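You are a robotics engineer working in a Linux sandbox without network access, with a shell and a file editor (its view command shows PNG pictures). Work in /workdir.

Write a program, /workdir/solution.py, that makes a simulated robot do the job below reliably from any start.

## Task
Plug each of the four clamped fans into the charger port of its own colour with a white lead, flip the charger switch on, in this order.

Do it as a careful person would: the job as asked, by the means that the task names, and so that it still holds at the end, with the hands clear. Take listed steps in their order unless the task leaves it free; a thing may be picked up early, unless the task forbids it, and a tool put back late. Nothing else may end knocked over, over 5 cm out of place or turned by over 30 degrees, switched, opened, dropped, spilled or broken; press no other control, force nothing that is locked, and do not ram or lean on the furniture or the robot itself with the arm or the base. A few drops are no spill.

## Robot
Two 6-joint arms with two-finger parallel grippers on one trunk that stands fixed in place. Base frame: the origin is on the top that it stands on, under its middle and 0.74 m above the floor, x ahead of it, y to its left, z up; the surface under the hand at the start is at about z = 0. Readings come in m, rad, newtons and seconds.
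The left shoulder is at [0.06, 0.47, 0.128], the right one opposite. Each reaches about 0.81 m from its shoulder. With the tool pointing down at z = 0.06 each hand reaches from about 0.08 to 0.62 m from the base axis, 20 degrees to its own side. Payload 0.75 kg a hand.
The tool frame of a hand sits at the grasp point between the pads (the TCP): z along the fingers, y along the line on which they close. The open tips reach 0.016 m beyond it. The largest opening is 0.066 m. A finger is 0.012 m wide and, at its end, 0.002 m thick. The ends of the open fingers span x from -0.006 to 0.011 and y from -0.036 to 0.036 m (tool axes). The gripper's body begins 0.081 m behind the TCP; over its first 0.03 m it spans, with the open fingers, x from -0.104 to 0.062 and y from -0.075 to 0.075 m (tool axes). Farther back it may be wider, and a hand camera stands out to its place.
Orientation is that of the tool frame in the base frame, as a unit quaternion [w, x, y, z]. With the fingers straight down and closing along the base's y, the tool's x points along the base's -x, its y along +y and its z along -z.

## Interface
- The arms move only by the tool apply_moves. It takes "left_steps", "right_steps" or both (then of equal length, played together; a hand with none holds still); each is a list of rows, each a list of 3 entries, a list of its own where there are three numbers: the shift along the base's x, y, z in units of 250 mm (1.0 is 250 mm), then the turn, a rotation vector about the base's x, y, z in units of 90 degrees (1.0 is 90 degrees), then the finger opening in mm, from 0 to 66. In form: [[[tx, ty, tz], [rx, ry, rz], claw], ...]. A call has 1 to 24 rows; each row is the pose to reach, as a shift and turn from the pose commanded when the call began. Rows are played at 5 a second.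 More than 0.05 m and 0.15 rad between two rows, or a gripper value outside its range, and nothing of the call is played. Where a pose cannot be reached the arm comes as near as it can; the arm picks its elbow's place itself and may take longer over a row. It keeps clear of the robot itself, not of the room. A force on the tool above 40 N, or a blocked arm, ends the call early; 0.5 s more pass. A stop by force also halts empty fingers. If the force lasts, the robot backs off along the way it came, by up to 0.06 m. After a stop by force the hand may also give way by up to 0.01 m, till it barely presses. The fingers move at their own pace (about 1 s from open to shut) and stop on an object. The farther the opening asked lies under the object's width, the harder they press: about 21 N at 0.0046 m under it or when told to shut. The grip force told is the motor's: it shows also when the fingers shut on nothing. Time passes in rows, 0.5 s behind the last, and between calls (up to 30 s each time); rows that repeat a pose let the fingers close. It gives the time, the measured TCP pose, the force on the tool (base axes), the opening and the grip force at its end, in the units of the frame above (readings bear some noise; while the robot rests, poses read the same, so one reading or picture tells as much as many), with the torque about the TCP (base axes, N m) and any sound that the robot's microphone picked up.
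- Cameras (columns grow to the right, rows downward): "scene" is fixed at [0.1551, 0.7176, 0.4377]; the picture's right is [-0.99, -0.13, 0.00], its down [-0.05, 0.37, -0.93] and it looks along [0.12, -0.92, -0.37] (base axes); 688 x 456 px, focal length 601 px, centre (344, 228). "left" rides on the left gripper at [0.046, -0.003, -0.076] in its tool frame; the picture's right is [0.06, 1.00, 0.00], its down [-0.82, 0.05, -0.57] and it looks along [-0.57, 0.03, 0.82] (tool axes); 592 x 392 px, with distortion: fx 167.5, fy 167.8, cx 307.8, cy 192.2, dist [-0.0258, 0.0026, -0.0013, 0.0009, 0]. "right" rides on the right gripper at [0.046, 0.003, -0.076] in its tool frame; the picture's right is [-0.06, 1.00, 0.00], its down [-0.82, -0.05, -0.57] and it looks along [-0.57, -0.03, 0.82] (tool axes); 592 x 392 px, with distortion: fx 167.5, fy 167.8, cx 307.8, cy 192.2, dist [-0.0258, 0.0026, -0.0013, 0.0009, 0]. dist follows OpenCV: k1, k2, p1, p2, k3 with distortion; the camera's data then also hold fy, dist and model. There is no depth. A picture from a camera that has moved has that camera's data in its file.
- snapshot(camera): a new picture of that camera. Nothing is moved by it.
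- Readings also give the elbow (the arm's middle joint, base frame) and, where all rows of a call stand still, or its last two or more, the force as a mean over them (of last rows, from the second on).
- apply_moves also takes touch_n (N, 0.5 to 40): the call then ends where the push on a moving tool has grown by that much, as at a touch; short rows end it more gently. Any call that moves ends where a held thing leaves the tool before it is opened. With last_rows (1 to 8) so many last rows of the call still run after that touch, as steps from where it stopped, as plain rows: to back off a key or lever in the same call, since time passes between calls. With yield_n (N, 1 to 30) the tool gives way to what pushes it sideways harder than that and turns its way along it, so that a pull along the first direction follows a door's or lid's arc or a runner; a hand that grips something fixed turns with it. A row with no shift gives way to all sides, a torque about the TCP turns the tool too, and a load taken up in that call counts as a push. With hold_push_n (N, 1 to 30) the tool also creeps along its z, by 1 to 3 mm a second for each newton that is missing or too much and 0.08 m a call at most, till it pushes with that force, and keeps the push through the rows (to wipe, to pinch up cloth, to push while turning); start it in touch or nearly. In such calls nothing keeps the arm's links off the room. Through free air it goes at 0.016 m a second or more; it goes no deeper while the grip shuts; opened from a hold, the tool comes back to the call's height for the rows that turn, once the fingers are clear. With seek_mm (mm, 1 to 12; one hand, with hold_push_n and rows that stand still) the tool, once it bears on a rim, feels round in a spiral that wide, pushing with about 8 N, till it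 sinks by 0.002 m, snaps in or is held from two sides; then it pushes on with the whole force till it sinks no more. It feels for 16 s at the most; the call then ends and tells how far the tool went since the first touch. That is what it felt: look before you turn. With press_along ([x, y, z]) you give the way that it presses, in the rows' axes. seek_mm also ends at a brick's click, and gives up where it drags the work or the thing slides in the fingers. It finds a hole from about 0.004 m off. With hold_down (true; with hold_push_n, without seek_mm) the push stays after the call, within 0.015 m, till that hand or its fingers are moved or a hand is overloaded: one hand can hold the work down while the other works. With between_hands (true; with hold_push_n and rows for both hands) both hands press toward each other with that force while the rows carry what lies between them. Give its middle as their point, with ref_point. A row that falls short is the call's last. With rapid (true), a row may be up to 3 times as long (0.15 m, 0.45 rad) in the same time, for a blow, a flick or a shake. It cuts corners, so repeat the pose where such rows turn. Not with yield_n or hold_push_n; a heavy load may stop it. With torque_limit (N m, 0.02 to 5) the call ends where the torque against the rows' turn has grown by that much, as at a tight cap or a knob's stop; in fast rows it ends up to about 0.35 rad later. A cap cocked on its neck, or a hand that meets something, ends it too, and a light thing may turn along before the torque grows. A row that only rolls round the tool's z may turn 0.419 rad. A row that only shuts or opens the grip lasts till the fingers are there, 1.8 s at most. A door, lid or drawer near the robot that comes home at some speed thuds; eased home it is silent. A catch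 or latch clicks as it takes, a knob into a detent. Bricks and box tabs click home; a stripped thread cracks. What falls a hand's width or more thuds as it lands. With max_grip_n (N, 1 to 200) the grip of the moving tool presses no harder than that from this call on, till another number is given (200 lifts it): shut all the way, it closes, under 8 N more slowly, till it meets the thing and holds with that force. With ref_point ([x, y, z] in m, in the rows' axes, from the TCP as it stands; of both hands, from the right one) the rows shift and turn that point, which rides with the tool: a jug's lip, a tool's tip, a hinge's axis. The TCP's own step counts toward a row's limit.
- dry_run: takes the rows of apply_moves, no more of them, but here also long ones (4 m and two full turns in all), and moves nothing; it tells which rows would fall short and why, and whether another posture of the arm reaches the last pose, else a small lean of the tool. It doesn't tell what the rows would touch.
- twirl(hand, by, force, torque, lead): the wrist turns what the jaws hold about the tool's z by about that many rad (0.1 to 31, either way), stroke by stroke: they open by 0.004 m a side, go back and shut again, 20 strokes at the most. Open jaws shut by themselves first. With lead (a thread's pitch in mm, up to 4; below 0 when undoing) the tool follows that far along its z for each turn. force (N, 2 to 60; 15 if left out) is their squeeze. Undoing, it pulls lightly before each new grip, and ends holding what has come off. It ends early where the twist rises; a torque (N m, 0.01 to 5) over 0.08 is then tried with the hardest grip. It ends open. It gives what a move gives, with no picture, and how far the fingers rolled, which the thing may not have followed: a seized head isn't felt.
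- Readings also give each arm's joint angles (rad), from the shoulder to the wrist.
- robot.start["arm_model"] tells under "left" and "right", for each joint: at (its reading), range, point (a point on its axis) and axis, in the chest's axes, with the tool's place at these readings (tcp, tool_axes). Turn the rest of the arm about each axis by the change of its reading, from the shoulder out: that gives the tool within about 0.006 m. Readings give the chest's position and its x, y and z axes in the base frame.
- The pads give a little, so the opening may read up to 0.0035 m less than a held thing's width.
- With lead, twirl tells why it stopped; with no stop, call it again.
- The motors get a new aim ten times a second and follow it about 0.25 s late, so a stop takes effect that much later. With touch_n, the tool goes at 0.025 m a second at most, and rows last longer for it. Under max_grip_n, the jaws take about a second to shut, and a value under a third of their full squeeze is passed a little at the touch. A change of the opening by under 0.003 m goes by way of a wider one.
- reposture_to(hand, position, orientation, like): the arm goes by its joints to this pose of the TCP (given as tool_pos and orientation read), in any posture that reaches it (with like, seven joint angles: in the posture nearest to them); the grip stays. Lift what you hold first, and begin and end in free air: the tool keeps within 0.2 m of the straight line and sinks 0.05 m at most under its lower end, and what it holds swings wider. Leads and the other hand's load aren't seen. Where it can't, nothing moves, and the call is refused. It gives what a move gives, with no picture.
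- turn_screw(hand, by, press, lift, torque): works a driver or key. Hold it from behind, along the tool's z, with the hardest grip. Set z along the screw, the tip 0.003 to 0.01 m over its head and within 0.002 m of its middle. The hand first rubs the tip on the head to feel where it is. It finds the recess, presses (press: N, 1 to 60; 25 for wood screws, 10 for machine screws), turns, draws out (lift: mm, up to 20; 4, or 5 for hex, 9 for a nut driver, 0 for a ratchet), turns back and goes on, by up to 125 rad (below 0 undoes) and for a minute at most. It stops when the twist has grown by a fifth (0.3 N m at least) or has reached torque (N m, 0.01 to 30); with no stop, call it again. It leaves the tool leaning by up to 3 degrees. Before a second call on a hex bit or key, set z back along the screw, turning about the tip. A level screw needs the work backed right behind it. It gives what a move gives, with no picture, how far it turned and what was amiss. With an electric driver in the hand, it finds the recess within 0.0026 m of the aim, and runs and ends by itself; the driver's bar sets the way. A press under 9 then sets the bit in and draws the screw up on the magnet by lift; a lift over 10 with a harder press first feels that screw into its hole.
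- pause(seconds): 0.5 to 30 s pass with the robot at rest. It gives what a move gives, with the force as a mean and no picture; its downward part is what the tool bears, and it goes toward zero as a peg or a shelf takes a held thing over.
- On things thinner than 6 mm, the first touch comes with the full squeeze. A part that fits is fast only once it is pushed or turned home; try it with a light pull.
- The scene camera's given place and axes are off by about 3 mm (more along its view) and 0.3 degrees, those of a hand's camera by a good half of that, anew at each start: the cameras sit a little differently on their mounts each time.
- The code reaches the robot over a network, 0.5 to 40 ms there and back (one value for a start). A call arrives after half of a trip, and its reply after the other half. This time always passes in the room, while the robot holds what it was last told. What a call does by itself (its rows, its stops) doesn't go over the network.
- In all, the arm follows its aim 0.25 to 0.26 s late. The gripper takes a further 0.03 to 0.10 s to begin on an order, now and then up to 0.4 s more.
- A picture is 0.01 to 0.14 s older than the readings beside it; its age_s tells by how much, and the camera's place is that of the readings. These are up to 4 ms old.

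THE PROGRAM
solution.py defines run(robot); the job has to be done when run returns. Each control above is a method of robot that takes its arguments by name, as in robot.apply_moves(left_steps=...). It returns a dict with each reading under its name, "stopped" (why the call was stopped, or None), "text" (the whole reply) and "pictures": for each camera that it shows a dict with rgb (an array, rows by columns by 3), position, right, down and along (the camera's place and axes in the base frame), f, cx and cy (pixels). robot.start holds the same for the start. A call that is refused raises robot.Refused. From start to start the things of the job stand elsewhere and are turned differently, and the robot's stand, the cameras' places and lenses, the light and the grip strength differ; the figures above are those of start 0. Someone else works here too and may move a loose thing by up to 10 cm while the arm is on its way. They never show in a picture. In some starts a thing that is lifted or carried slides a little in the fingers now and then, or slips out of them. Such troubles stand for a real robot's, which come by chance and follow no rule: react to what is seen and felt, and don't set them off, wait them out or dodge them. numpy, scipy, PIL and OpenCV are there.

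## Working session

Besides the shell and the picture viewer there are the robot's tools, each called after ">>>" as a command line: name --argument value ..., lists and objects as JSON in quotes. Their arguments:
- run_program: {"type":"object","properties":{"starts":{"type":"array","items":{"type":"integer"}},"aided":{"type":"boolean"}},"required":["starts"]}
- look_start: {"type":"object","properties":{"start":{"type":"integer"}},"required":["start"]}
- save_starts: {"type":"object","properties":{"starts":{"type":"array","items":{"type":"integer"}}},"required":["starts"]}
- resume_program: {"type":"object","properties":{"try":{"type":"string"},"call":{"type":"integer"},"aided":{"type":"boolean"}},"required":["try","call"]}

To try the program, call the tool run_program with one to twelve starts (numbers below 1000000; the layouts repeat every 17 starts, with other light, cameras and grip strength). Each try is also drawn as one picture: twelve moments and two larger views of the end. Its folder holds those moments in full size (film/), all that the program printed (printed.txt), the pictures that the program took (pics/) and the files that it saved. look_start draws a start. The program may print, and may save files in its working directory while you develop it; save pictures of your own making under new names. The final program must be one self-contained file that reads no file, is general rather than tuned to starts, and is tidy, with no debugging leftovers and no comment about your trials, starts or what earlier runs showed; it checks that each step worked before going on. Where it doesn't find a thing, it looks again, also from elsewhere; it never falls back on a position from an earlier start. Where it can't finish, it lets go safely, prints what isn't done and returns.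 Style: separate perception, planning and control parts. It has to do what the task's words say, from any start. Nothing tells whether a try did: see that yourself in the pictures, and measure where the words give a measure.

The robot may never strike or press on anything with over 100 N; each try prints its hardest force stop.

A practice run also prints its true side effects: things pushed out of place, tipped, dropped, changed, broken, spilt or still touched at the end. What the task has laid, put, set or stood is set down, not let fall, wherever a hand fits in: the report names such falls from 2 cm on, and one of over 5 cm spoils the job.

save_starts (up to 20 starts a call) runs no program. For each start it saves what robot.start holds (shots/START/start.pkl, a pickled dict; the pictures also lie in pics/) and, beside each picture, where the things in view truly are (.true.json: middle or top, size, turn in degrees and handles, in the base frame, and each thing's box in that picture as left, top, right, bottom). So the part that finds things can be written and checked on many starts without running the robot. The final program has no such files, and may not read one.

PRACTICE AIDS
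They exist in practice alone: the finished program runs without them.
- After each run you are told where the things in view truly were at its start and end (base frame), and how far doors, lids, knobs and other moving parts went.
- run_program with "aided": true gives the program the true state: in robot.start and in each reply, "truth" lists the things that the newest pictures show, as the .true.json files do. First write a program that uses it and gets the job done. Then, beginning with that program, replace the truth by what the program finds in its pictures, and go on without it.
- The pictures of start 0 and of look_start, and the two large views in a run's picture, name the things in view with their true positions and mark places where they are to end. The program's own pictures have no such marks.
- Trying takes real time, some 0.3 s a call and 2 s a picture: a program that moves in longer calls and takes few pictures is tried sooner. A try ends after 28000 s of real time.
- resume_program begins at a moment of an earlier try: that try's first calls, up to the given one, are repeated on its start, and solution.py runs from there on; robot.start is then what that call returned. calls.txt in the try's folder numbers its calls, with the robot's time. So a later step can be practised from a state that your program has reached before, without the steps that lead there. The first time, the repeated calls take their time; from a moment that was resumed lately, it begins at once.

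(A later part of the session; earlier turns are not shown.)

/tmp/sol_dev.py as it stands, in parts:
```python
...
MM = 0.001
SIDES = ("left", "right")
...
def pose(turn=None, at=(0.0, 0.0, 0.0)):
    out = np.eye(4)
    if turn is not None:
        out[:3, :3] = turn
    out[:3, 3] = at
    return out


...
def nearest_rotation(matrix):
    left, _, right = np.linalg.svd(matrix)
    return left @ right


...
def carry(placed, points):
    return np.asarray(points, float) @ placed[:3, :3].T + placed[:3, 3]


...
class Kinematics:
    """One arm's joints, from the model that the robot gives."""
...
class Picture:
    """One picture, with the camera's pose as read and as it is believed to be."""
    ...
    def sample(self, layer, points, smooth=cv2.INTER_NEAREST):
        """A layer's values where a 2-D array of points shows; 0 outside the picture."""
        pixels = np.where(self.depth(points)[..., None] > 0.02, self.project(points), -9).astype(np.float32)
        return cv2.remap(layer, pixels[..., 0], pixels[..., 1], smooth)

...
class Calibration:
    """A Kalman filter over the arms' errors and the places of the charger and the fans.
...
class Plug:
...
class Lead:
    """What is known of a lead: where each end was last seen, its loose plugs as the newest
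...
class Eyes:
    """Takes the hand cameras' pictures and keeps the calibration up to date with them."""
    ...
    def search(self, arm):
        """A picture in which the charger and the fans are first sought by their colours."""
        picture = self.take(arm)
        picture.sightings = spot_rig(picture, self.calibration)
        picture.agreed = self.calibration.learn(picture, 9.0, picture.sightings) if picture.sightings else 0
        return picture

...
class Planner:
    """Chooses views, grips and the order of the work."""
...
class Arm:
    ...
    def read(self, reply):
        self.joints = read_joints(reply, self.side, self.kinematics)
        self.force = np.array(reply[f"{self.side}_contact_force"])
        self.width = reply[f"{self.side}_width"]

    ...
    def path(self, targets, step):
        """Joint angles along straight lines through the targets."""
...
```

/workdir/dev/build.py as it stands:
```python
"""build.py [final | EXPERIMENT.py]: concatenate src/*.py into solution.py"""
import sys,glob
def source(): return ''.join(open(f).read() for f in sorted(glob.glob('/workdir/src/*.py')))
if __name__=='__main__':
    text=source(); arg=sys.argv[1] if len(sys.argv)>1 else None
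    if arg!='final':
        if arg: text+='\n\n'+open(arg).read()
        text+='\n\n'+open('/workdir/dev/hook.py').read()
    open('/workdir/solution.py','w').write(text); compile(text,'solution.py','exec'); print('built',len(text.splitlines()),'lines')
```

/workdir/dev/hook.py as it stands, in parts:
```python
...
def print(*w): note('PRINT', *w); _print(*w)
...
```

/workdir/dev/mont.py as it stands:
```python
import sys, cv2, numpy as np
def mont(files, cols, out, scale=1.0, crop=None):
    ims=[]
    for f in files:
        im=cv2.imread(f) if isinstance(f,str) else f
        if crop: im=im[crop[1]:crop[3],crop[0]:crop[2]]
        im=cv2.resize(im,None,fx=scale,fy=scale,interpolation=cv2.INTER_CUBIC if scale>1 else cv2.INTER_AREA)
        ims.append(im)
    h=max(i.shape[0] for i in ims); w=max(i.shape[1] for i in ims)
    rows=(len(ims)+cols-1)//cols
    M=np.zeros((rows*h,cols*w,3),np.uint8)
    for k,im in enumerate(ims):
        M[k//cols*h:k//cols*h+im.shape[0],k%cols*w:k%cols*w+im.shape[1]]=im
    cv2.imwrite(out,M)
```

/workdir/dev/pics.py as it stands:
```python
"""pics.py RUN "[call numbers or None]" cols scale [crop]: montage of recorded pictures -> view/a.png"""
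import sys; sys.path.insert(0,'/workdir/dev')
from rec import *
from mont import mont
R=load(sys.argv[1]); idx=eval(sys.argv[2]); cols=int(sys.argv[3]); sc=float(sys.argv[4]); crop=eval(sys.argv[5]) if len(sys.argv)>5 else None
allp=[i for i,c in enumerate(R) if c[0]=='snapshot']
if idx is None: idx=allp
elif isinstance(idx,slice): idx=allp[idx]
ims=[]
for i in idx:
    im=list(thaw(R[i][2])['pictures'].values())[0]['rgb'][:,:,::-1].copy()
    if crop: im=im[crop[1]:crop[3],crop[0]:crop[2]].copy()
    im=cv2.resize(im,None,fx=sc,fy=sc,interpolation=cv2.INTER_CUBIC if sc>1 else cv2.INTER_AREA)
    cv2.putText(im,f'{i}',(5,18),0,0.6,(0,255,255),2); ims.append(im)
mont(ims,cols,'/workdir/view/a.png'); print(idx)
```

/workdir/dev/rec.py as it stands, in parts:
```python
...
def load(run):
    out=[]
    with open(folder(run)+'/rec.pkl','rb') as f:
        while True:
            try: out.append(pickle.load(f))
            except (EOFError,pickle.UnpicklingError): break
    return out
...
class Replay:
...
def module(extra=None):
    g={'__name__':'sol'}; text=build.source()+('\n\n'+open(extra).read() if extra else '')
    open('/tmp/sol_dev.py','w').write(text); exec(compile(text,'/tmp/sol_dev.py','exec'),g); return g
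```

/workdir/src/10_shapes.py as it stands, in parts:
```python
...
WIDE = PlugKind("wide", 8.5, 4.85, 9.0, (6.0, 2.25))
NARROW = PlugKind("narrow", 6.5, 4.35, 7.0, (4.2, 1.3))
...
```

View /workdir/view/a.png

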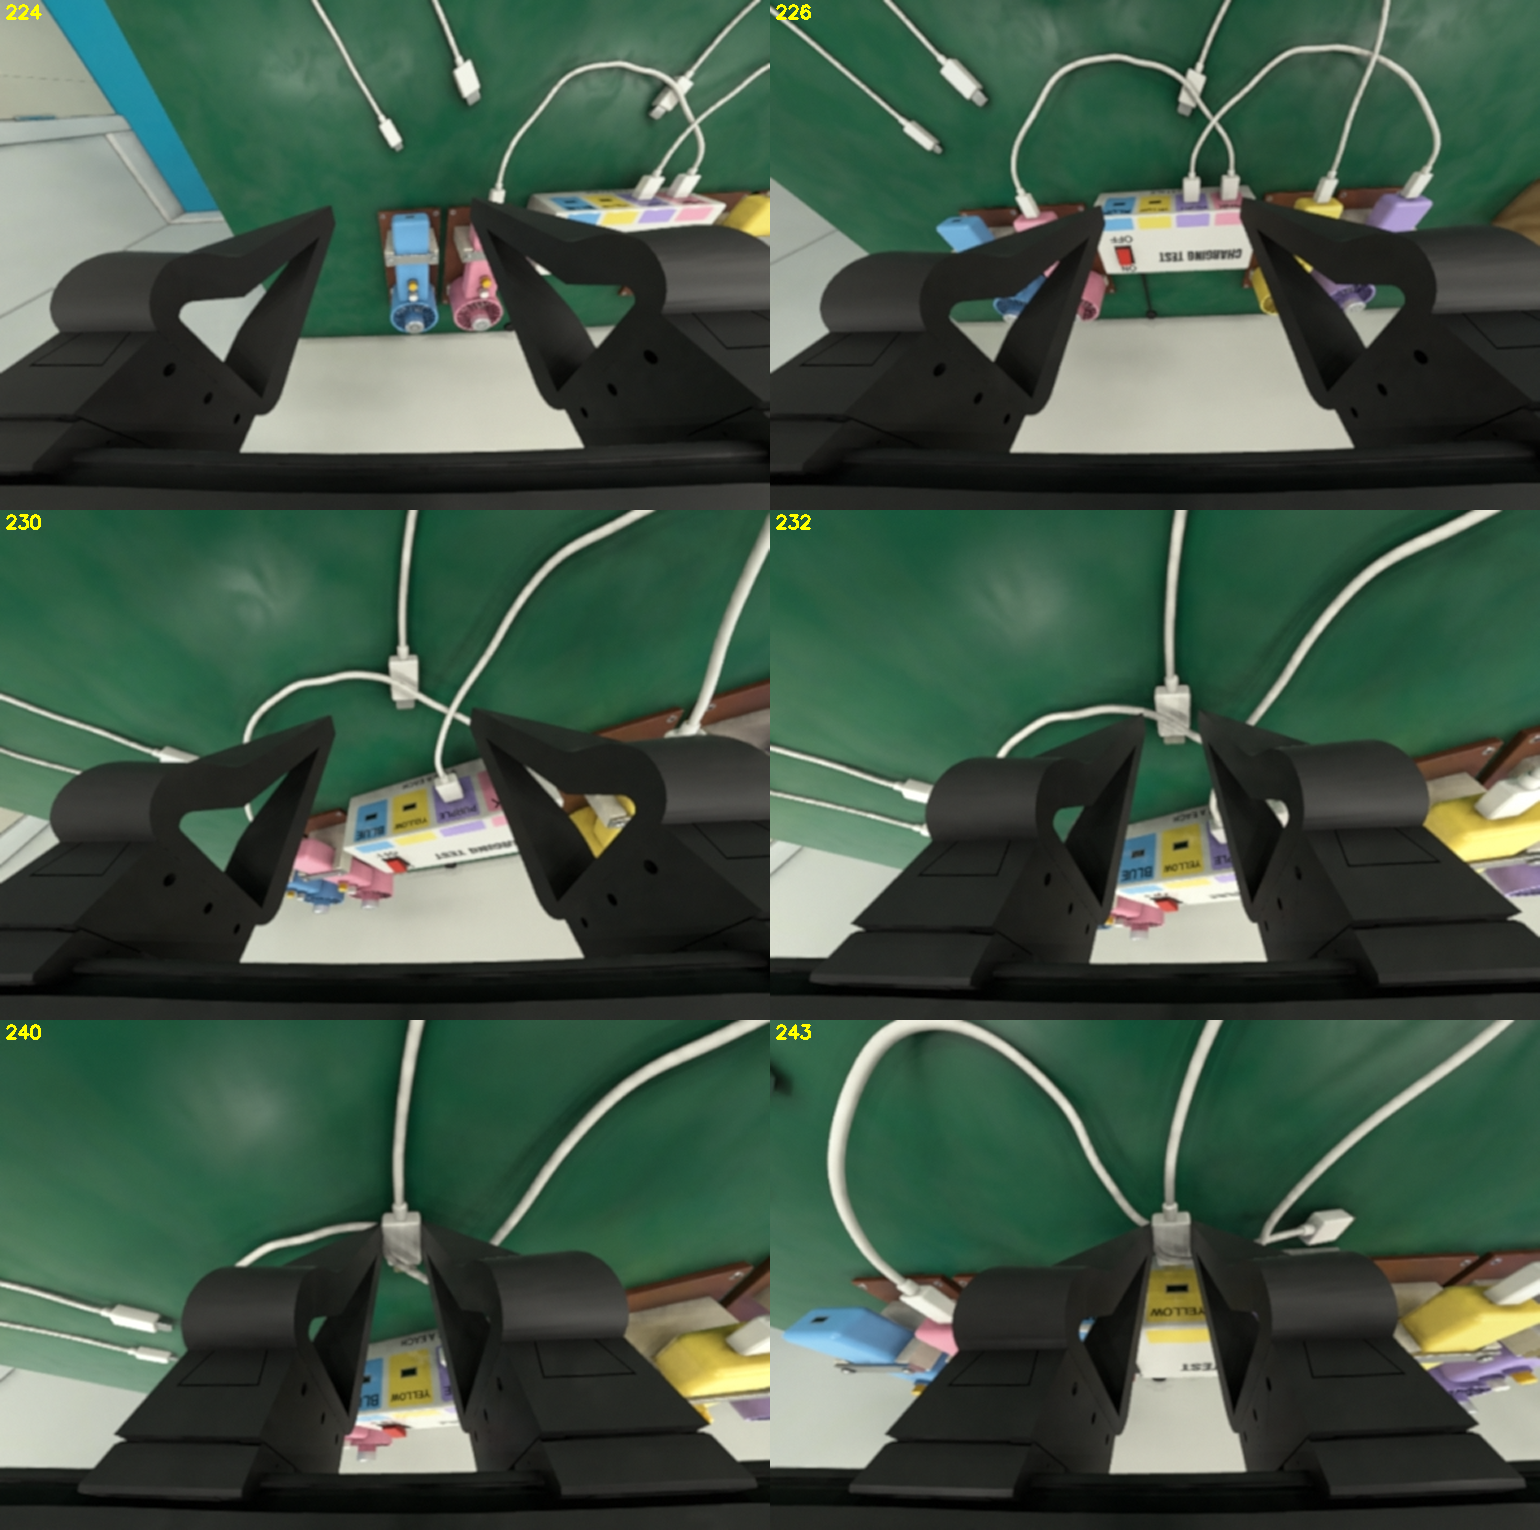

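```bash
cd /workdir; export OMP_NUM_THREADS=1 OPENBLAS_NUM_THREADS=1; sed -i 's/^ims=\[\]/idx=[min(allp,key=lambda k:abs(k-i)) for i in idx]\nims=[]/' dev/pics.py; python dev/pics.py 013_start2 "[166,168,173,285,287,292,305,307,309,364,366,371]" 3 0.85; python dev/joints.py 013_start5 left 176 204
```

```text
[166, 168, 173, 285, 287, 292, 304, 307, 309, 364, 366, 371]
176 23 daim  161.6  353.8 -755.7  170.0  348.1 -279.3 | dq  166.4  345.5 -745.4  177.3  336.4 -281.0 | e    3.4  -36.5   48.6   -5.5  -24.2    4.0
177  5 daim  -22.6   30.7  -89.2    5.8   31.6  -33.7 | dq  -23.2   30.1  -67.2    6.8   21.9  -25.0 | e    2.9  -37.2   70.6   -4.4  -33.9   12.7
179  4 daim   -6.0   14.3  -27.5  -23.6   -0.0  -11.2 | dq   -7.3   10.6  -19.8  -23.2   -1.2  -12.0 | e    1.7  -40.9   78.3   -4.0  -35.1   11.8
180  3 daim   -5.0   12.6  -21.9   -0.0   -0.0  -13.2 | dq   -2.7    5.6  -10.1   -3.5   -8.4   -5.0 | e    4.0  -47.9   90.2   -7.4  -43.4   20.0
182  3 daim  -11.9   19.3  -46.1   32.0   16.4  -33.5 | dq  -13.7   19.0  -47.0   33.5   19.7  -37.0 | e    2.2  -48.2   89.3   -5.9  -40.1   16.5
183  3 daim   -1.5    6.7  -11.5   -0.0    9.1    0.0 | dq   -2.4    1.0   -2.3    0.1    1.7   -2.0 | e    1.3  -53.9   98.5   -5.8  -47.6   14.5
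184  5 daim   -6.4   10.8  -21.4    3.4    4.8  -13.9 | dq   -2.7   12.9  -21.8    3.4    5.2  -12.0 | e    5.0  -51.8   98.1   -5.8  -47.3   16.4
185  6 daim   -4.6    9.3  -18.1    2.4    5.0   -9.1 | dq   -0.6    7.7  -16.3    3.8   10.9   -7.0 | e    9.1  -53.4  100.0   -4.4  -41.4   18.4
186  7 daim   -4.6    9.8  -19.1    2.3    5.4   -9.3 | dq   -1.7    6.8  -14.0    7.1    9.1   -3.0 | e   12.0  -56.4  105.0    0.3  -37.7   24.8
187  9 daim   -4.6   10.3  -20.1   -1.4   -3.9   -9.6 | dq   -0.5    7.6  -10.8    2.8    3.6   -6.0 | e   16.1  -59.0  114.3    4.6  -30.2   28.3
188  9 daim   61.4 -117.1  178.5  -13.0  -30.2   93.4 | dq   44.4  -53.6  124.2  -23.2  -33.6   72.0 | e   -0.9    4.4   60.0   -5.7  -33.6    6.9
189  4 daim  -15.5  -18.9   13.4   -5.8   -7.6    1.3 | dq  -10.8  -19.8   15.3   -4.6   -5.4    2.0 | e    3.9    3.5   62.0   -4.4  -31.4    7.6
191  3 daim  -22.8   72.8  -87.9   50.2   38.6  -64.1 | dq  -24.9   21.4  -57.6   45.7   20.1  -58.0 | e    1.8  -47.9   92.3   -8.9  -49.9   13.7
192  3 daim   -4.7   22.2  -39.7   -0.0   16.2  -16.2 | dq   -3.4   27.5  -51.0    0.9   26.3  -19.0 | e    3.0  -42.7   81.0   -8.0  -39.8   10.9
194  3 daim  -11.2    5.4  -15.9   22.9   -0.0  -21.8 | dq  -11.3    6.9  -15.4   21.0    0.8  -18.0 | e    2.9  -41.2   81.6   -9.9  -39.0   14.7
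195  3 daim   -2.4    2.7   -7.6   -0.0   -0.0   -9.6 | dq   -1.2    0.5   -1.1    2.2   -0.5   -8.0 | e    4.1  -43.5   88.1   -7.7  -39.5   16.3
196  3 daim   -1.8    1.6   -5.8   -0.0   -0.0    0.0 | dq   -2.6    1.5   -8.8    2.1    0.6   -5.0 | e    3.3  -43.6   85.1   -5.6  -38.9   11.3
197  5 daim   -6.2   13.7  -27.0    7.4    9.5  -17.1 | dq   -2.8   11.7  -23.0    2.9    7.9  -11.0 | e    6.7  -45.6   89.1  -10.1  -40.5   17.4
198  6 daim   -4.6   11.0  -21.5    2.4    7.0   -9.5 | dq   -1.4    5.7  -12.0    4.1    5.8   -5.0 | e    9.8  -50.9   98.6   -8.4  -41.7   21.8
199  7 daim   -4.6   11.7  -23.0    2.2    7.7   -9.8 | dq   -1.9    1.1   -3.8    6.9    0.6   -4.0 | e   12.5  -61.6  117.8   -3.8  -48.8   27.6
200  9 daim   -4.5   12.6  -24.8   -1.5    8.5  -10.1 | dq   -1.8    3.2   -8.7    6.9    5.6   -8.0 | e   15.2  -71.0  133.9    4.6  -51.7   29.8
201 11 daim  -18.3  110.2 -209.7   -8.4   82.8  -51.1 | dq   -9.9   70.6 -137.6    3.3   73.6  -44.0 | e   23.6 -110.6  206.0   16.3  -60.8   36.9
202  2 daim    0.0   -0.0  -20.0   -0.0   10.0    0.0 | dq    0.5    0.8   -1.2   -1.7    0.7    9.0 | e    0.5    0.8   18.8   -1.7   -9.3    9.0
203  1 daim    0.0    0.0    0.0    0.0    0.0    0.0 | dq   -0.2    4.4  -49.4   -0.1   23.0  -11.0 | e    0.3    5.2  -30.6   -1.8   13.7   -2.0
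204  4 daim   -0.0   62.8 -191.0    7.4  108.5  -47.5 | dq    1.1   35.7 -133.6   -1.3   80.0  -31.0 | e    1.3  -21.9   26.8  -10.5  -14.9   14.5
```

View /workdir/view/a.png

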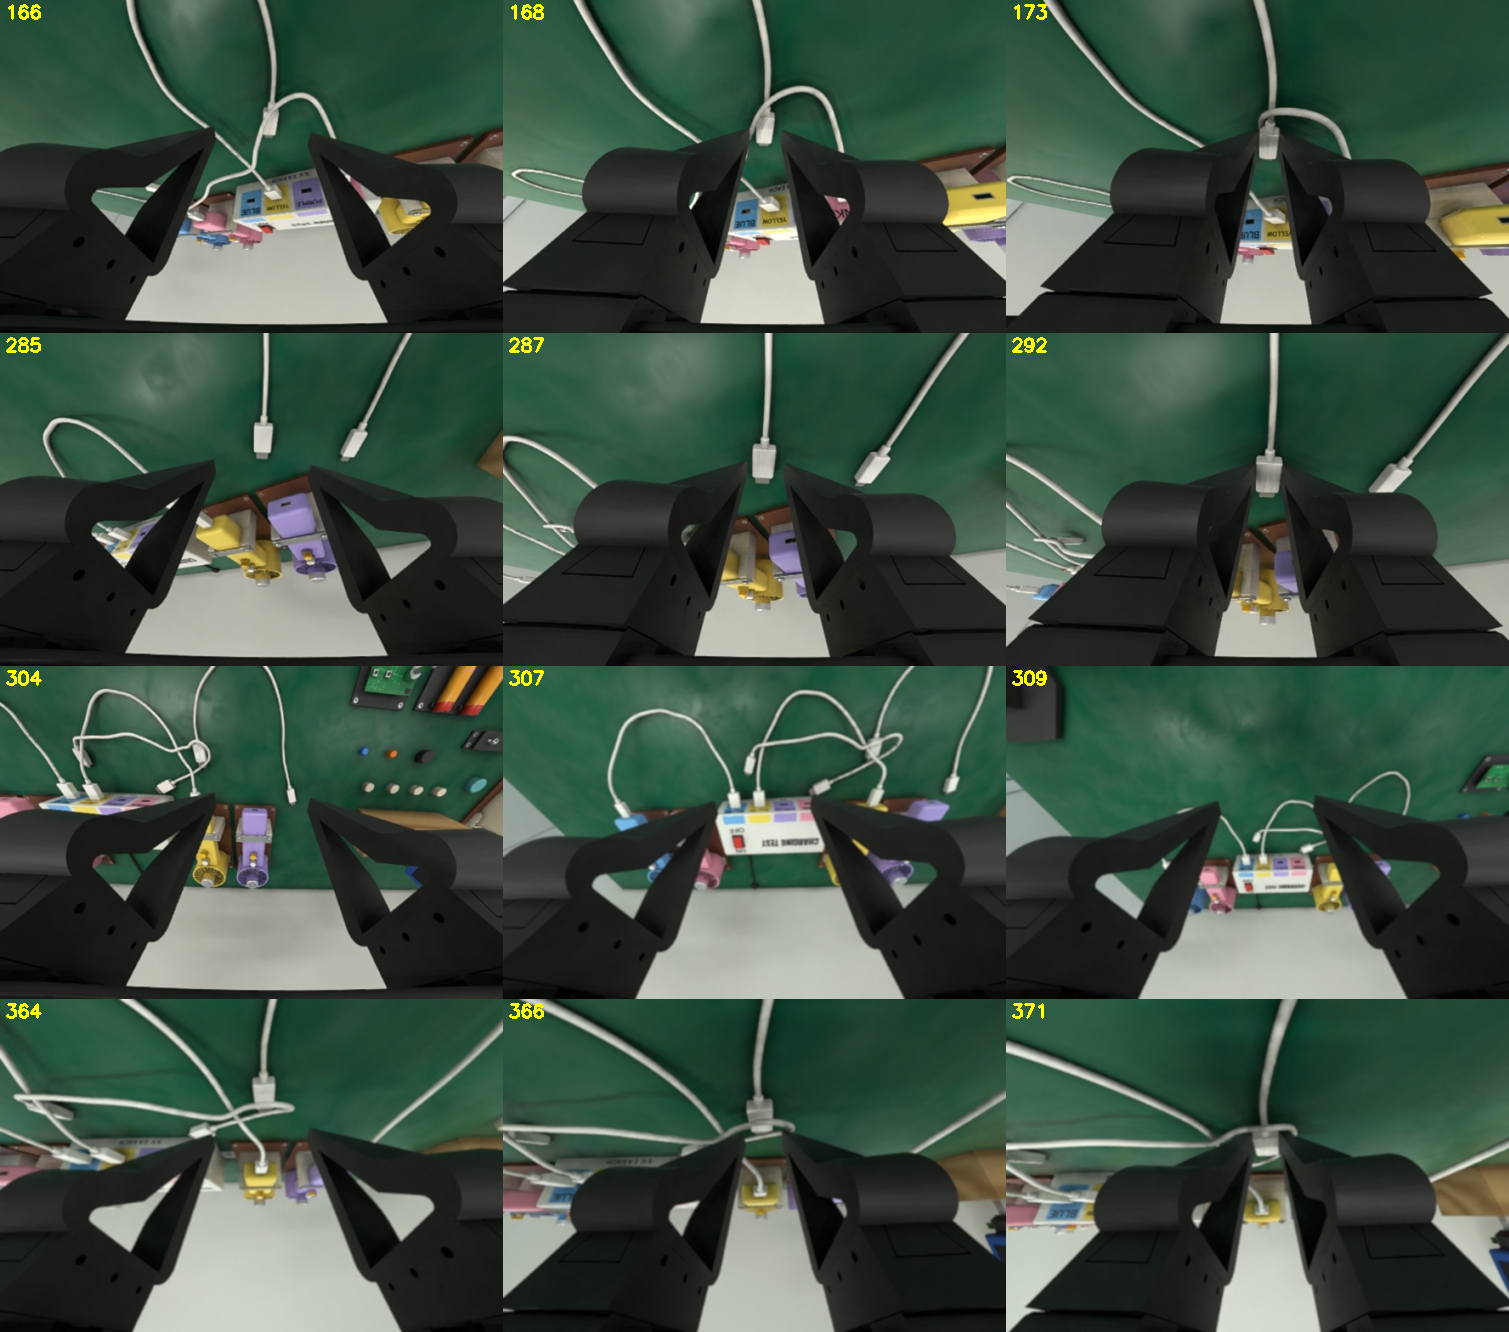

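```bash
cd /workdir; export OMP_NUM_THREADS=1 OPENBLAS_NUM_THREADS=1; cat dev/rec.py; python - <<'E'
import sys,glob,re; sys.path.insert(0,'dev')
from rec import *
rows=[]
for r in sorted(glob.glob('runs/01[123]*')):
  R=load(r.split('/')[1]); L=open(r+'/log.txt').read().split('\n')
  step=None
  for k,l in enumerate(L):
    w=l.split()
    if len(w)>1 and w[1]=='STEP': step=w[2:4]+[re.search("side='(\w+)",l).group(1)]
    if len(w)>1 and w[1]=='aim':
      n=int(w[0]); ps=[]
      for m in L[k+1:]:
        if m.split()[1:2]!=['push']: break
        ps.append(m.split())
      q=R[n][2][step[2]+'_joint angles']
      rows.append((q[3],q[5],r[5:],n,*step,' '.join(w[4:]),ps[-1][-1],max(float(p[4]) for p in ps)))
for r in sorted(rows): print(*r)
E
```

```text
"""load recordings / replay them"""
import pickle,cv2,numpy as np,sys,glob
sys.path.insert(0,'/workdir/dev')
import build
np.set_printoptions(suppress=True,linewidth=200)
def folder(run):
    return run if run.startswith('/') else glob.glob(f'/workdir/runs/{run}')[0]
def load(run):
    out=[]
    with open(folder(run)+'/rec.pkl','rb') as f:
        while True:
            try: out.append(pickle.load(f))
            except (EOFError,pickle.UnpicklingError): break
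    return out
def thaw(r):
    r=dict(r)
    if r.get('pictures'): r['pictures']={k:dict(v,rgb=cv2.imdecode(v['rgb'],1)) for k,v in r['pictures'].items()}
    return r
class End(BaseException): pass
class Replay:
    class Refused(Exception): pass
    def __init__(s,run,stop=None):
        s.rec=load(run); s.start=s.last=thaw(s.rec[0][2]); s.n=0; s.stop=stop or len(s.rec)-1
    def __getattr__(s,name):
        def call(**kw):
            if s.n>=s.stop: raise End('end')
            s.n+=1; nm,k,r=s.rec[s.n]
            if nm!=name: raise End(f'diverged at {s.n}: {nm} vs {name}')
            if 'refused' in r: raise s.Refused(r['refused'])
            s.last=thaw(r); return s.last
        return call
def module(extra=None):
    g={'__name__':'sol'}; text=build.source()+('\n\n'+open(extra).read() if extra else '')
    open('/tmp/sol_dev.py','w').write(text); exec(compile(text,'/tmp/sol_dev.py','exec'),g); return g
0.632 1.297 013_start5 196 purple wide left [-1.3 -0.3 0.8] True 11.3
0.689 1.26 013_start5 183 purple wide left [-1.2 -0.1 0.7] False 16.6
0.935 1.253 013_start3 193 pink wide right [-1.5 0.2 -0. ] True 5.9
0.939 1.25 013_start7 286 pink wide right [-1.3 0.5 -0.2] True 12.5
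0.951 1.122 013_start4 84 pink wide right [-1.6 0.5 -0.3] True 9.5
0.958 1.304 013_start7 159 purple wide left [-1.2 -0.7 0.9] False 18.9
0.96 1.307 013_start7 171 purple wide left [-2.4 0.4 -0.8] True 11.0
0.965 1.223 013_start3 182 pink wide right [-1.1 0.7 0.6] False 15.9
0.97 1.234 013_start2 83 pink wide right [-2.1 0. 0.5] True 14.1
1.016 1.23 013_start13 157 yellow narrow right [-1.6 0.2 1.6] True 12.6
1.026 1.129 013_start4 167 purple wide left [-1.3 -0.2 0.9] True 21.2
1.037 1.208 013_start13 131 yellow narrow right [-1.7 0.2 0.4] False 17.7
1.051 1.194 013_start13 144 yellow narrow right [-1.6 0.8 0.5] False 18.6
1.077 1.173 013_start5 84 pink wide right [-2.1 -0.5 0.6] True 9.0
1.089 1.122 013_start2 487 pink wide right [-1.8 -0.5 -0.5] True 10.0
1.107 1.232 013_start3 318 purple wide right [-2.1 -0.9 0.7] True 27.1
1.166 1.168 013_start4 248 yellow wide right [-2.5 0.4 -0.3] True 6.5
1.278 1.136 013_start3 45 yellow narrow left [-2.6 -0.1 -0.3] True 10.3
1.285 1.119 013_start13 305 purple narrow left [-0.7 -0.6 -0.7] True 10.3
1.372 1.068 013_start4 284 blue wide right [-1.2 0.3 0.6] True 8.2
1.391 1.045 013_start2 182 yellow narrow left [-0.6 -0.1 0.3] True 20.7
1.407 1.04 013_start2 127 yellow wide right [-0.4 0.1 0.4] True 17.9
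1.417 1.038 013_start7 115 yellow wide right [-1.7 -0.9 0.1] True 10.1
1.421 1.026 013_start7 103 yellow wide right [-0.9 1. 0.8] False 15.8
1.424 1.0 013_start3 99 yellow wide right [-1.7 -0. -0.8] True 9.1
1.447 1.051 013_start13 88 pink wide right [-1.7 -0.2 -0.5] True 8.7
1.449 0.895 013_start2 379 purple wide right [-2.2 0.4 -0.2] True 11.4
1.468 1.08 013_start4 209 yellow narrow left [-1.4 0.6 0.7] True 15.0
1.532 1.026 013_start7 325 blue wide right [-2. 0.1 -0.2] True 11.0
1.58 0.937 013_start3 396 blue wide right [-1. 0.1 -0.2] True 15.4
1.581 0.958 013_start2 230 blue wide right [-1.6 0. -0.2] True 10.2
1.581 1.068 013_start2 330 purple narrow left [-1. -0.1 -0. ] False 21.6
1.588 0.998 013_start13 351 purple wide right [-1.2 -0.7 0.3] True 10.3
1.59 0.946 013_start2 218 blue wide right [-2.2 0.2 -0.8] False 15.1
1.6 0.979 013_start13 339 purple wide right [-1.2 0.1 0.6] False 19.8
1.604 1.044 013_start2 343 purple narrow left [-1.3 0.1 0.4] True 12.9
1.613 1.031 013_start5 142 purple narrow left [-1.5 -0.4 -1.2] True 15.6
1.63 1.016 013_start5 125 purple narrow left [-3.1 0.4 -0.9] False 18.1
1.635 0.986 013_start3 246 purple narrow left [-1.4 -0.2 -0.3] True 8.6
1.646 0.972 013_start3 235 purple narrow left [-1.5 -0.3 -0.4] False 22.1
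1.649 1.014 013_start7 59 yellow narrow left [-1.9 -0.6 0.1] True 14.4
1.658 1.004 013_start7 46 yellow narrow left [-1.2 0.3 0.4] False 15.9
1.693 0.955 013_start4 44 pink narrow right [-0.7 -0.3 -0.3] True 11.1
1.714 0.949 013_start13 199 yellow wide right [-1.6 -0.3 -0.2] True 13.8
1.773 0.939 013_start4 126 purple narrow left [-1.7 0.1 -0. ] True 9.9
1.808 0.939 013_start5 44 pink narrow right [-1.3 -0.3 0.4] True 12.9
1.845 0.862 013_start3 140 pink narrow right [-2.2 -0.1 -0.6] True 16.1
1.848 0.86 013_start13 237 blue wide right [-0.7 0.8 0.4] True 12.1
1.848 0.862 013_start2 44 pink narrow right [-1. 0.5 -0. ] True 7.6
1.859 0.846 013_start2 449 pink narrow right [-1.3 -0.2 0.8] True 27.4
1.866 0.901 013_start7 252 pink narrow right [-0.9 0.4 1.4] True 8.3
1.939 0.845 013_start4 315 blue narrow right [-2.2 0.3 -0.2] True 13.7
1.944 0.89 013_start7 214 purple narrow left [-1.3 0.8 0.8] True 11.8
1.998 0.843 013_start13 47 pink narrow right [-1.3 -0.2 -0.2] True 10.8
2.079 0.822 013_start13 275 blue narrow right [-1.3 -0.2 -0.3] True 5.1
2.098 0.812 013_start7 356 blue narrow right [-0.8 0.8 0.8] False 20.9
2.103 0.806 013_start7 368 blue narrow right [-1.2 0.7 -0.1] True 6.4
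2.105 0.675 013_start3 367 blue narrow right [-1.5 0.3 0.4] True 17.3
2.136 0.632 013_start3 354 blue narrow right [-2.6 0.1 -0.6] False 21.9
2.318 0.387 013_start2 270 blue narrow right [0.1 0.7 0.9] True 7.0<stdin>:9: SyntaxWarning: invalid escape sequence '\w'
```

```bash
cd /workdir; cp -r src bak/src_013; cat dev/ed.py dev/over.py; python - <<'E'
import pickle
s=pickle.load(open('shots/0/start.pkl','rb')) if __import__('os').path.exists('shots/0/start.pkl') else None
print(s['arm_model']['left']['range'])
E
ls exp shots
```

```text
def edit(name,*pairs):
    p=f'/workdir/src/{name}.py'; s=open(p).read()
    for a,b in pairs:
        if isinstance(a,tuple):
            i=s.index(a[0]); j=s.index(a[1],i) if a[1] else len(s); s=s[:i]+b+s[j:]
        else:
            assert s.count(a)==1,(name,a,s.count(a)); s=s.replace(a,b)
    open(p,'w').write(s)
"""replay a run with the current sources; draw the believed shapes on its pictures.
over.py RUN EXP|- "[calls]" cols scale [crop]"""
import sys,os; sys.path.insert(0,'/workdir/dev')
from rec import *
from mont import mont
def draw(g,im,p,shape,placed,sc,col):
    eye=g['carry'](g['inverse'](placed),p.pose[:3,3])
    for part in shape:
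        for e in part.edges(eye):
            pts=np.linspace(e.start,e.end,6); ac=g['unit'](np.cross(e.end-e.start,pts-eye)); ac*=np.sign(ac@e.outward)[:,None]
            w=g['carry'](placed,pts+ac*e.radius)
            if (p.depth(w)>0.02).all(): cv2.polylines(im,[((p.project(w)+0.5)*sc*16-8).astype(np.int32)],False,col,1,cv2.LINE_AA,4)
def replay(run,exp,calls=None,stop=None,verbose=False):
    g=module(None if exp=='-' else exp); rb=Replay(run,stop); shots={}; d='/tmp/rp/'+os.path.basename(folder(run)); os.makedirs(d,exist_ok=True); os.chdir(d)
    take=g['Eyes'].take; learn=g['Calibration'].learn; fit=g['fit_pose']
    def take2(s,arm):
        p=take(s,arm); p.n=rb.n; p.fits=[]; p.things={n:(sh,s.calibration.thing(n)) for n,sh in s.calibration.shapes.items()}; shots[rb.n]=p; return p
    def learn2(s,p,*a,**k):
        h=s.hand(p.side,p.joints); c=s.thing('charger'); n=learn(s,p,*a,**k); p.things={m:(sh,s.thing(m)) for m,sh in s.shapes.items()}
        if verbose: print('learn',p.n,p.side[0],n,p.good,round(p.surprise),(g['gap'](c@g['inverse'](s.thing('charger'))@p.hand,h)*[1e3,1e3,1e3,57.3,57.3,57.3]).round(1))
        return n
    def fit2(p,shape,*a,**k):
        f=fit(p,shape,*a,**k); [q.fits.append((shape,f.pose,f.share)) for q in p]; return f
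    g['Eyes'].take=take2; g['Calibration'].learn=learn2; g['fit_pose']=fit2
    try: g['run'](rb)
    except End as e: print(e)
    return g,shots
if __name__=='__main__':
    calls=eval(sys.argv[3]); cols=int(sys.argv[4]); sc=float(sys.argv[5]); crop=eval(sys.argv[6]) if len(sys.argv)>6 else (0,0,592,392)
    g,shots=replay(sys.argv[1],sys.argv[2],stop=max(calls)+1,verbose=os.environ.get('V')); ims=[]
    for n in calls:
        p=shots[n]; im=cv2.resize(np.clip(p.image,0,255).astype(np.uint8)[:,:,::-1],None,fx=sc,fy=sc,interpolation=cv2.INTER_CUBIC)
        if not os.environ.get('PLAIN'):
            for sh,T in p.things.values(): draw(g,im,p,sh,T,sc,(0,0,255))
            for sh,T,_ in p.fits[-1:]: draw(g,im,p,sh,T,sc,(255,0,255))
        im=im[int(crop[1]*sc):int(crop[3]*sc),int(crop[0]*sc):int(crop[2]*sc)].copy(); cv2.putText(im,f'{n} {getattr(p,"good","")}',(5,18),0,0.6,(0,255,255),2); ims.append(im)
    mont(ims,cols,'/workdir/view/a.png')
[[-3.05433, 3.05433], [-1.81514, 1.22173], [0.0, 0.0], [0.03491, 3.10669], [-3.05433, 3.05433], [-1.8326, 2.19911], [-3.05433, 3.05433]]
exp:
common.py
e1.py
e2.py
e3.py
survey.py

shots:
0
1
10
11
12
13
14
15
16
2
3
4
5
6
7
8
9
```

```bash
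cd /workdir; export OMP_NUM_THREADS=1 OPENBLAS_NUM_THREADS=1; cat > dev/grab.py <<'E'
"""grab.py RUN...: replay runs with the sources in SRC (default src) and pickle each survey's state -> /tmp/tables/RUN_N.pkl"""
import sys,os,copy; sys.path.insert(0,'/workdir/dev')
import glob,build
src=os.environ.get('SRC','/workdir/src')
build.source=lambda: ''.join(open(f).read() for f in sorted(glob.glob(src+'/*.py')))
from rec import *
os.makedirs('/workdir/tables',exist_ok=True)
for run in sys.argv[1:]:
    g=module(); rb=Replay(run); read=g['Eyes'].read_table
    def read2(s,pictures,leads):
        c=s.calibration
        state=dict(n=rb.n,state=c.state.copy(),ports=c.ports,mounts=dict(c.mounts),start={k:v for k,v in rb.rec[0][2].items() if k!='pictures'},
          pics=[dict(rgb=cv2.imencode('.png',np.clip(p.image,0,255).astype(np.uint8))[1],pose=p.pose,hand=p.hand,opening=p.opening,side=p.side,focal=p.focal,centre=p.centre,dist=p.distortion) for p in pictures],
          leads=[dict(places={k.name:v for k,v in l.places.items()},plugs={k.name:(p.pose,p.quality) for k,p in l.plugs.items()},seated=[k.name for k in l.seated],colour=l.colour) for l in leads])
        pickle.dump(state,open(f'/workdir/tables/{run}_{rb.n:03d}.pkl','wb')); return read(s,pictures,leads)
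    g['Eyes'].read_table=read2
    try: g['run'](rb)
    except End as e: print(run,e)
E
cat > dev/tab.py <<'E'
"""restore a grabbed survey"""
import sys,os; sys.path.insert(0,'/workdir/dev')
from rec import *
from mont import mont
g=module(); globals().update({k:v for k,v in g.items() if not k.startswith('__')})
def restore(name):
    s=pickle.load(open(f'/workdir/tables/{name}.pkl','rb')); st=s['start']
    chest=pose(nearest_rotation(np.array(st['chest axes']).T),st['chest position'])
    c=Calibration({side:Kinematics(st['arm_model'][side],chest) for side in SIDES}); c.state=s['state']; c.ports=s['ports']; c.mounts=s['mounts']
    pics=[]
    for d in s['pics']:
        p=Picture(dict(rgb=cv2.imdecode(d['rgb'],1),right=(1,0,0),down=(0,1,0),along=(0,0,1),position=(0,0,0),f=d['focal'][0],fy=d['focal'][1],cx=d['centre'][0],cy=d['centre'][1],dist=d['dist']),np.ones(3))
        p.pose,p.hand,p.opening,p.side=d['pose'],d['hand'],d['opening'],d['side']; pics.append(p)
    K={'wide':WIDE,'narrow':NARROW}
    leads=[Lead({K[k]:v for k,v in l['places'].items()},{K[k]:Plug(K[k],*v) for k,v in l['plugs'].items()},{K[k] for k in l['seated']},l['colour']) for l in s['leads']]
    eyes=Eyes.__new__(Eyes); eyes.calibration=c
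    return eyes,pics,leads,Planner(c,leads)
def canvas(table,sc=1.5):
    im=np.zeros(table.seen.shape+(3,),np.float32)
    for k,p in enumerate(table.pictures): im=np.where((table.source==k)[...,None],p.sample(p.image,table.points,cv2.INTER_LINEAR),im)
    im=np.ascontiguousarray(np.clip(im*table.seen[...,None],0,255).astype(np.uint8)[::-1,::-1,::-1]); H,W=im.shape[:2]
    im=cv2.resize(im,None,fx=sc,fy=sc,interpolation=cv2.INTER_CUBIC)
    def px(p):
        c=(np.asarray(p)[...,:2]-table.low)/table.CELL; return np.round(np.stack([W-1-c[...,1]+.5,H-1-c[...,0]+.5],-1)*sc).astype(np.int32)
    def box(T,col,w=8,l=13): cv2.polylines(im,[px(carry(T,np.array([(-l,-w,0),(l,-w,0),(l+8,0,0),(l,w,0),(-l,w,0)])*MM))],True,col,1,cv2.LINE_AA)
    return im,px,box
E
(SRC=/workdir/bak/src_013 python dev/grab.py 013_start2 013_start3 013_start4 > /tmp/g1.txt 2>&1 &  SRC=/workdir/bak/src_013 python dev/grab.py 013_start5 013_start7 013_start13 > /tmp/g2.txt 2>&1; wait); cat /tmp/g1.txt /tmp/g2.txt; ls tables; du -sh tables; df -h /workdir | tail -1
```

```text
The wide plug is not in the pink socket.
The narrow plug is not in the pink socket.
All four fans are connected and the charger is on.
Trying again: the fingers shut to 20.6 mm, which is not the wide plug
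All four fans are connected and the charger is on.
The wide plug is not in the pink socket.
Stopped: no plug lies where it can be taken
Not done: the pink fan is not connected; the charger is not switched on.
Trying again: the left arm can't reach [ 0.43 -0.07  0.08]
Stopped: the left arm can't reach [ 0.43 -0.07  0.08]
Not done: the purple fan is not connected; the yellow fan is not connected; the blue fan is not connected; the charger is not switched on.
All four fans are connected and the charger is on.
All four fans are connected and the charger is on.
013_start13_027.pkl
013_start13_069.pkl
013_start13_111.pkl
013_start13_181.pkl
013_start13_218.pkl
013_start13_256.pkl
013_start13_288.pkl
013_start13_319.pkl
013_start2_027.pkl
013_start2_065.pkl
013_start2_106.pkl
013_start2_150.pkl
013_start2_163.pkl
013_start2_201.pkl
013_start2_249.pkl
013_start2_283.pkl
013_start2_309.pkl
013_start2_362.pkl
013_start2_430.pkl
013_start2_467.pkl
013_start3_027.pkl
013_start3_068.pkl
013_start3_081.pkl
013_start3_122.pkl
013_start3_162.pkl
013_start3_217.pkl
013_start3_269.pkl
013_start3_298.pkl
013_start3_336.pkl
013_start3_379.pkl
013_start4_027.pkl
013_start4_066.pkl
013_start4_108.pkl
013_start4_148.pkl
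013_start4_191.pkl
013_start4_228.pkl
013_start4_267.pkl
013_start4_298.pkl
013_start4_363.pkl
013_start5_027.pkl
013_start5_066.pkl
013_start5_108.pkl
013_start5_165.pkl
013_start7_027.pkl
013_start7_083.pkl
013_start7_138.pkl
013_start7_195.pkl
013_start7_232.pkl
013_start7_269.pkl
013_start7_308.pkl
013_start7_339.pkl
71M	tables
/dev/vda        252G  3.1G   79G   4% /
```

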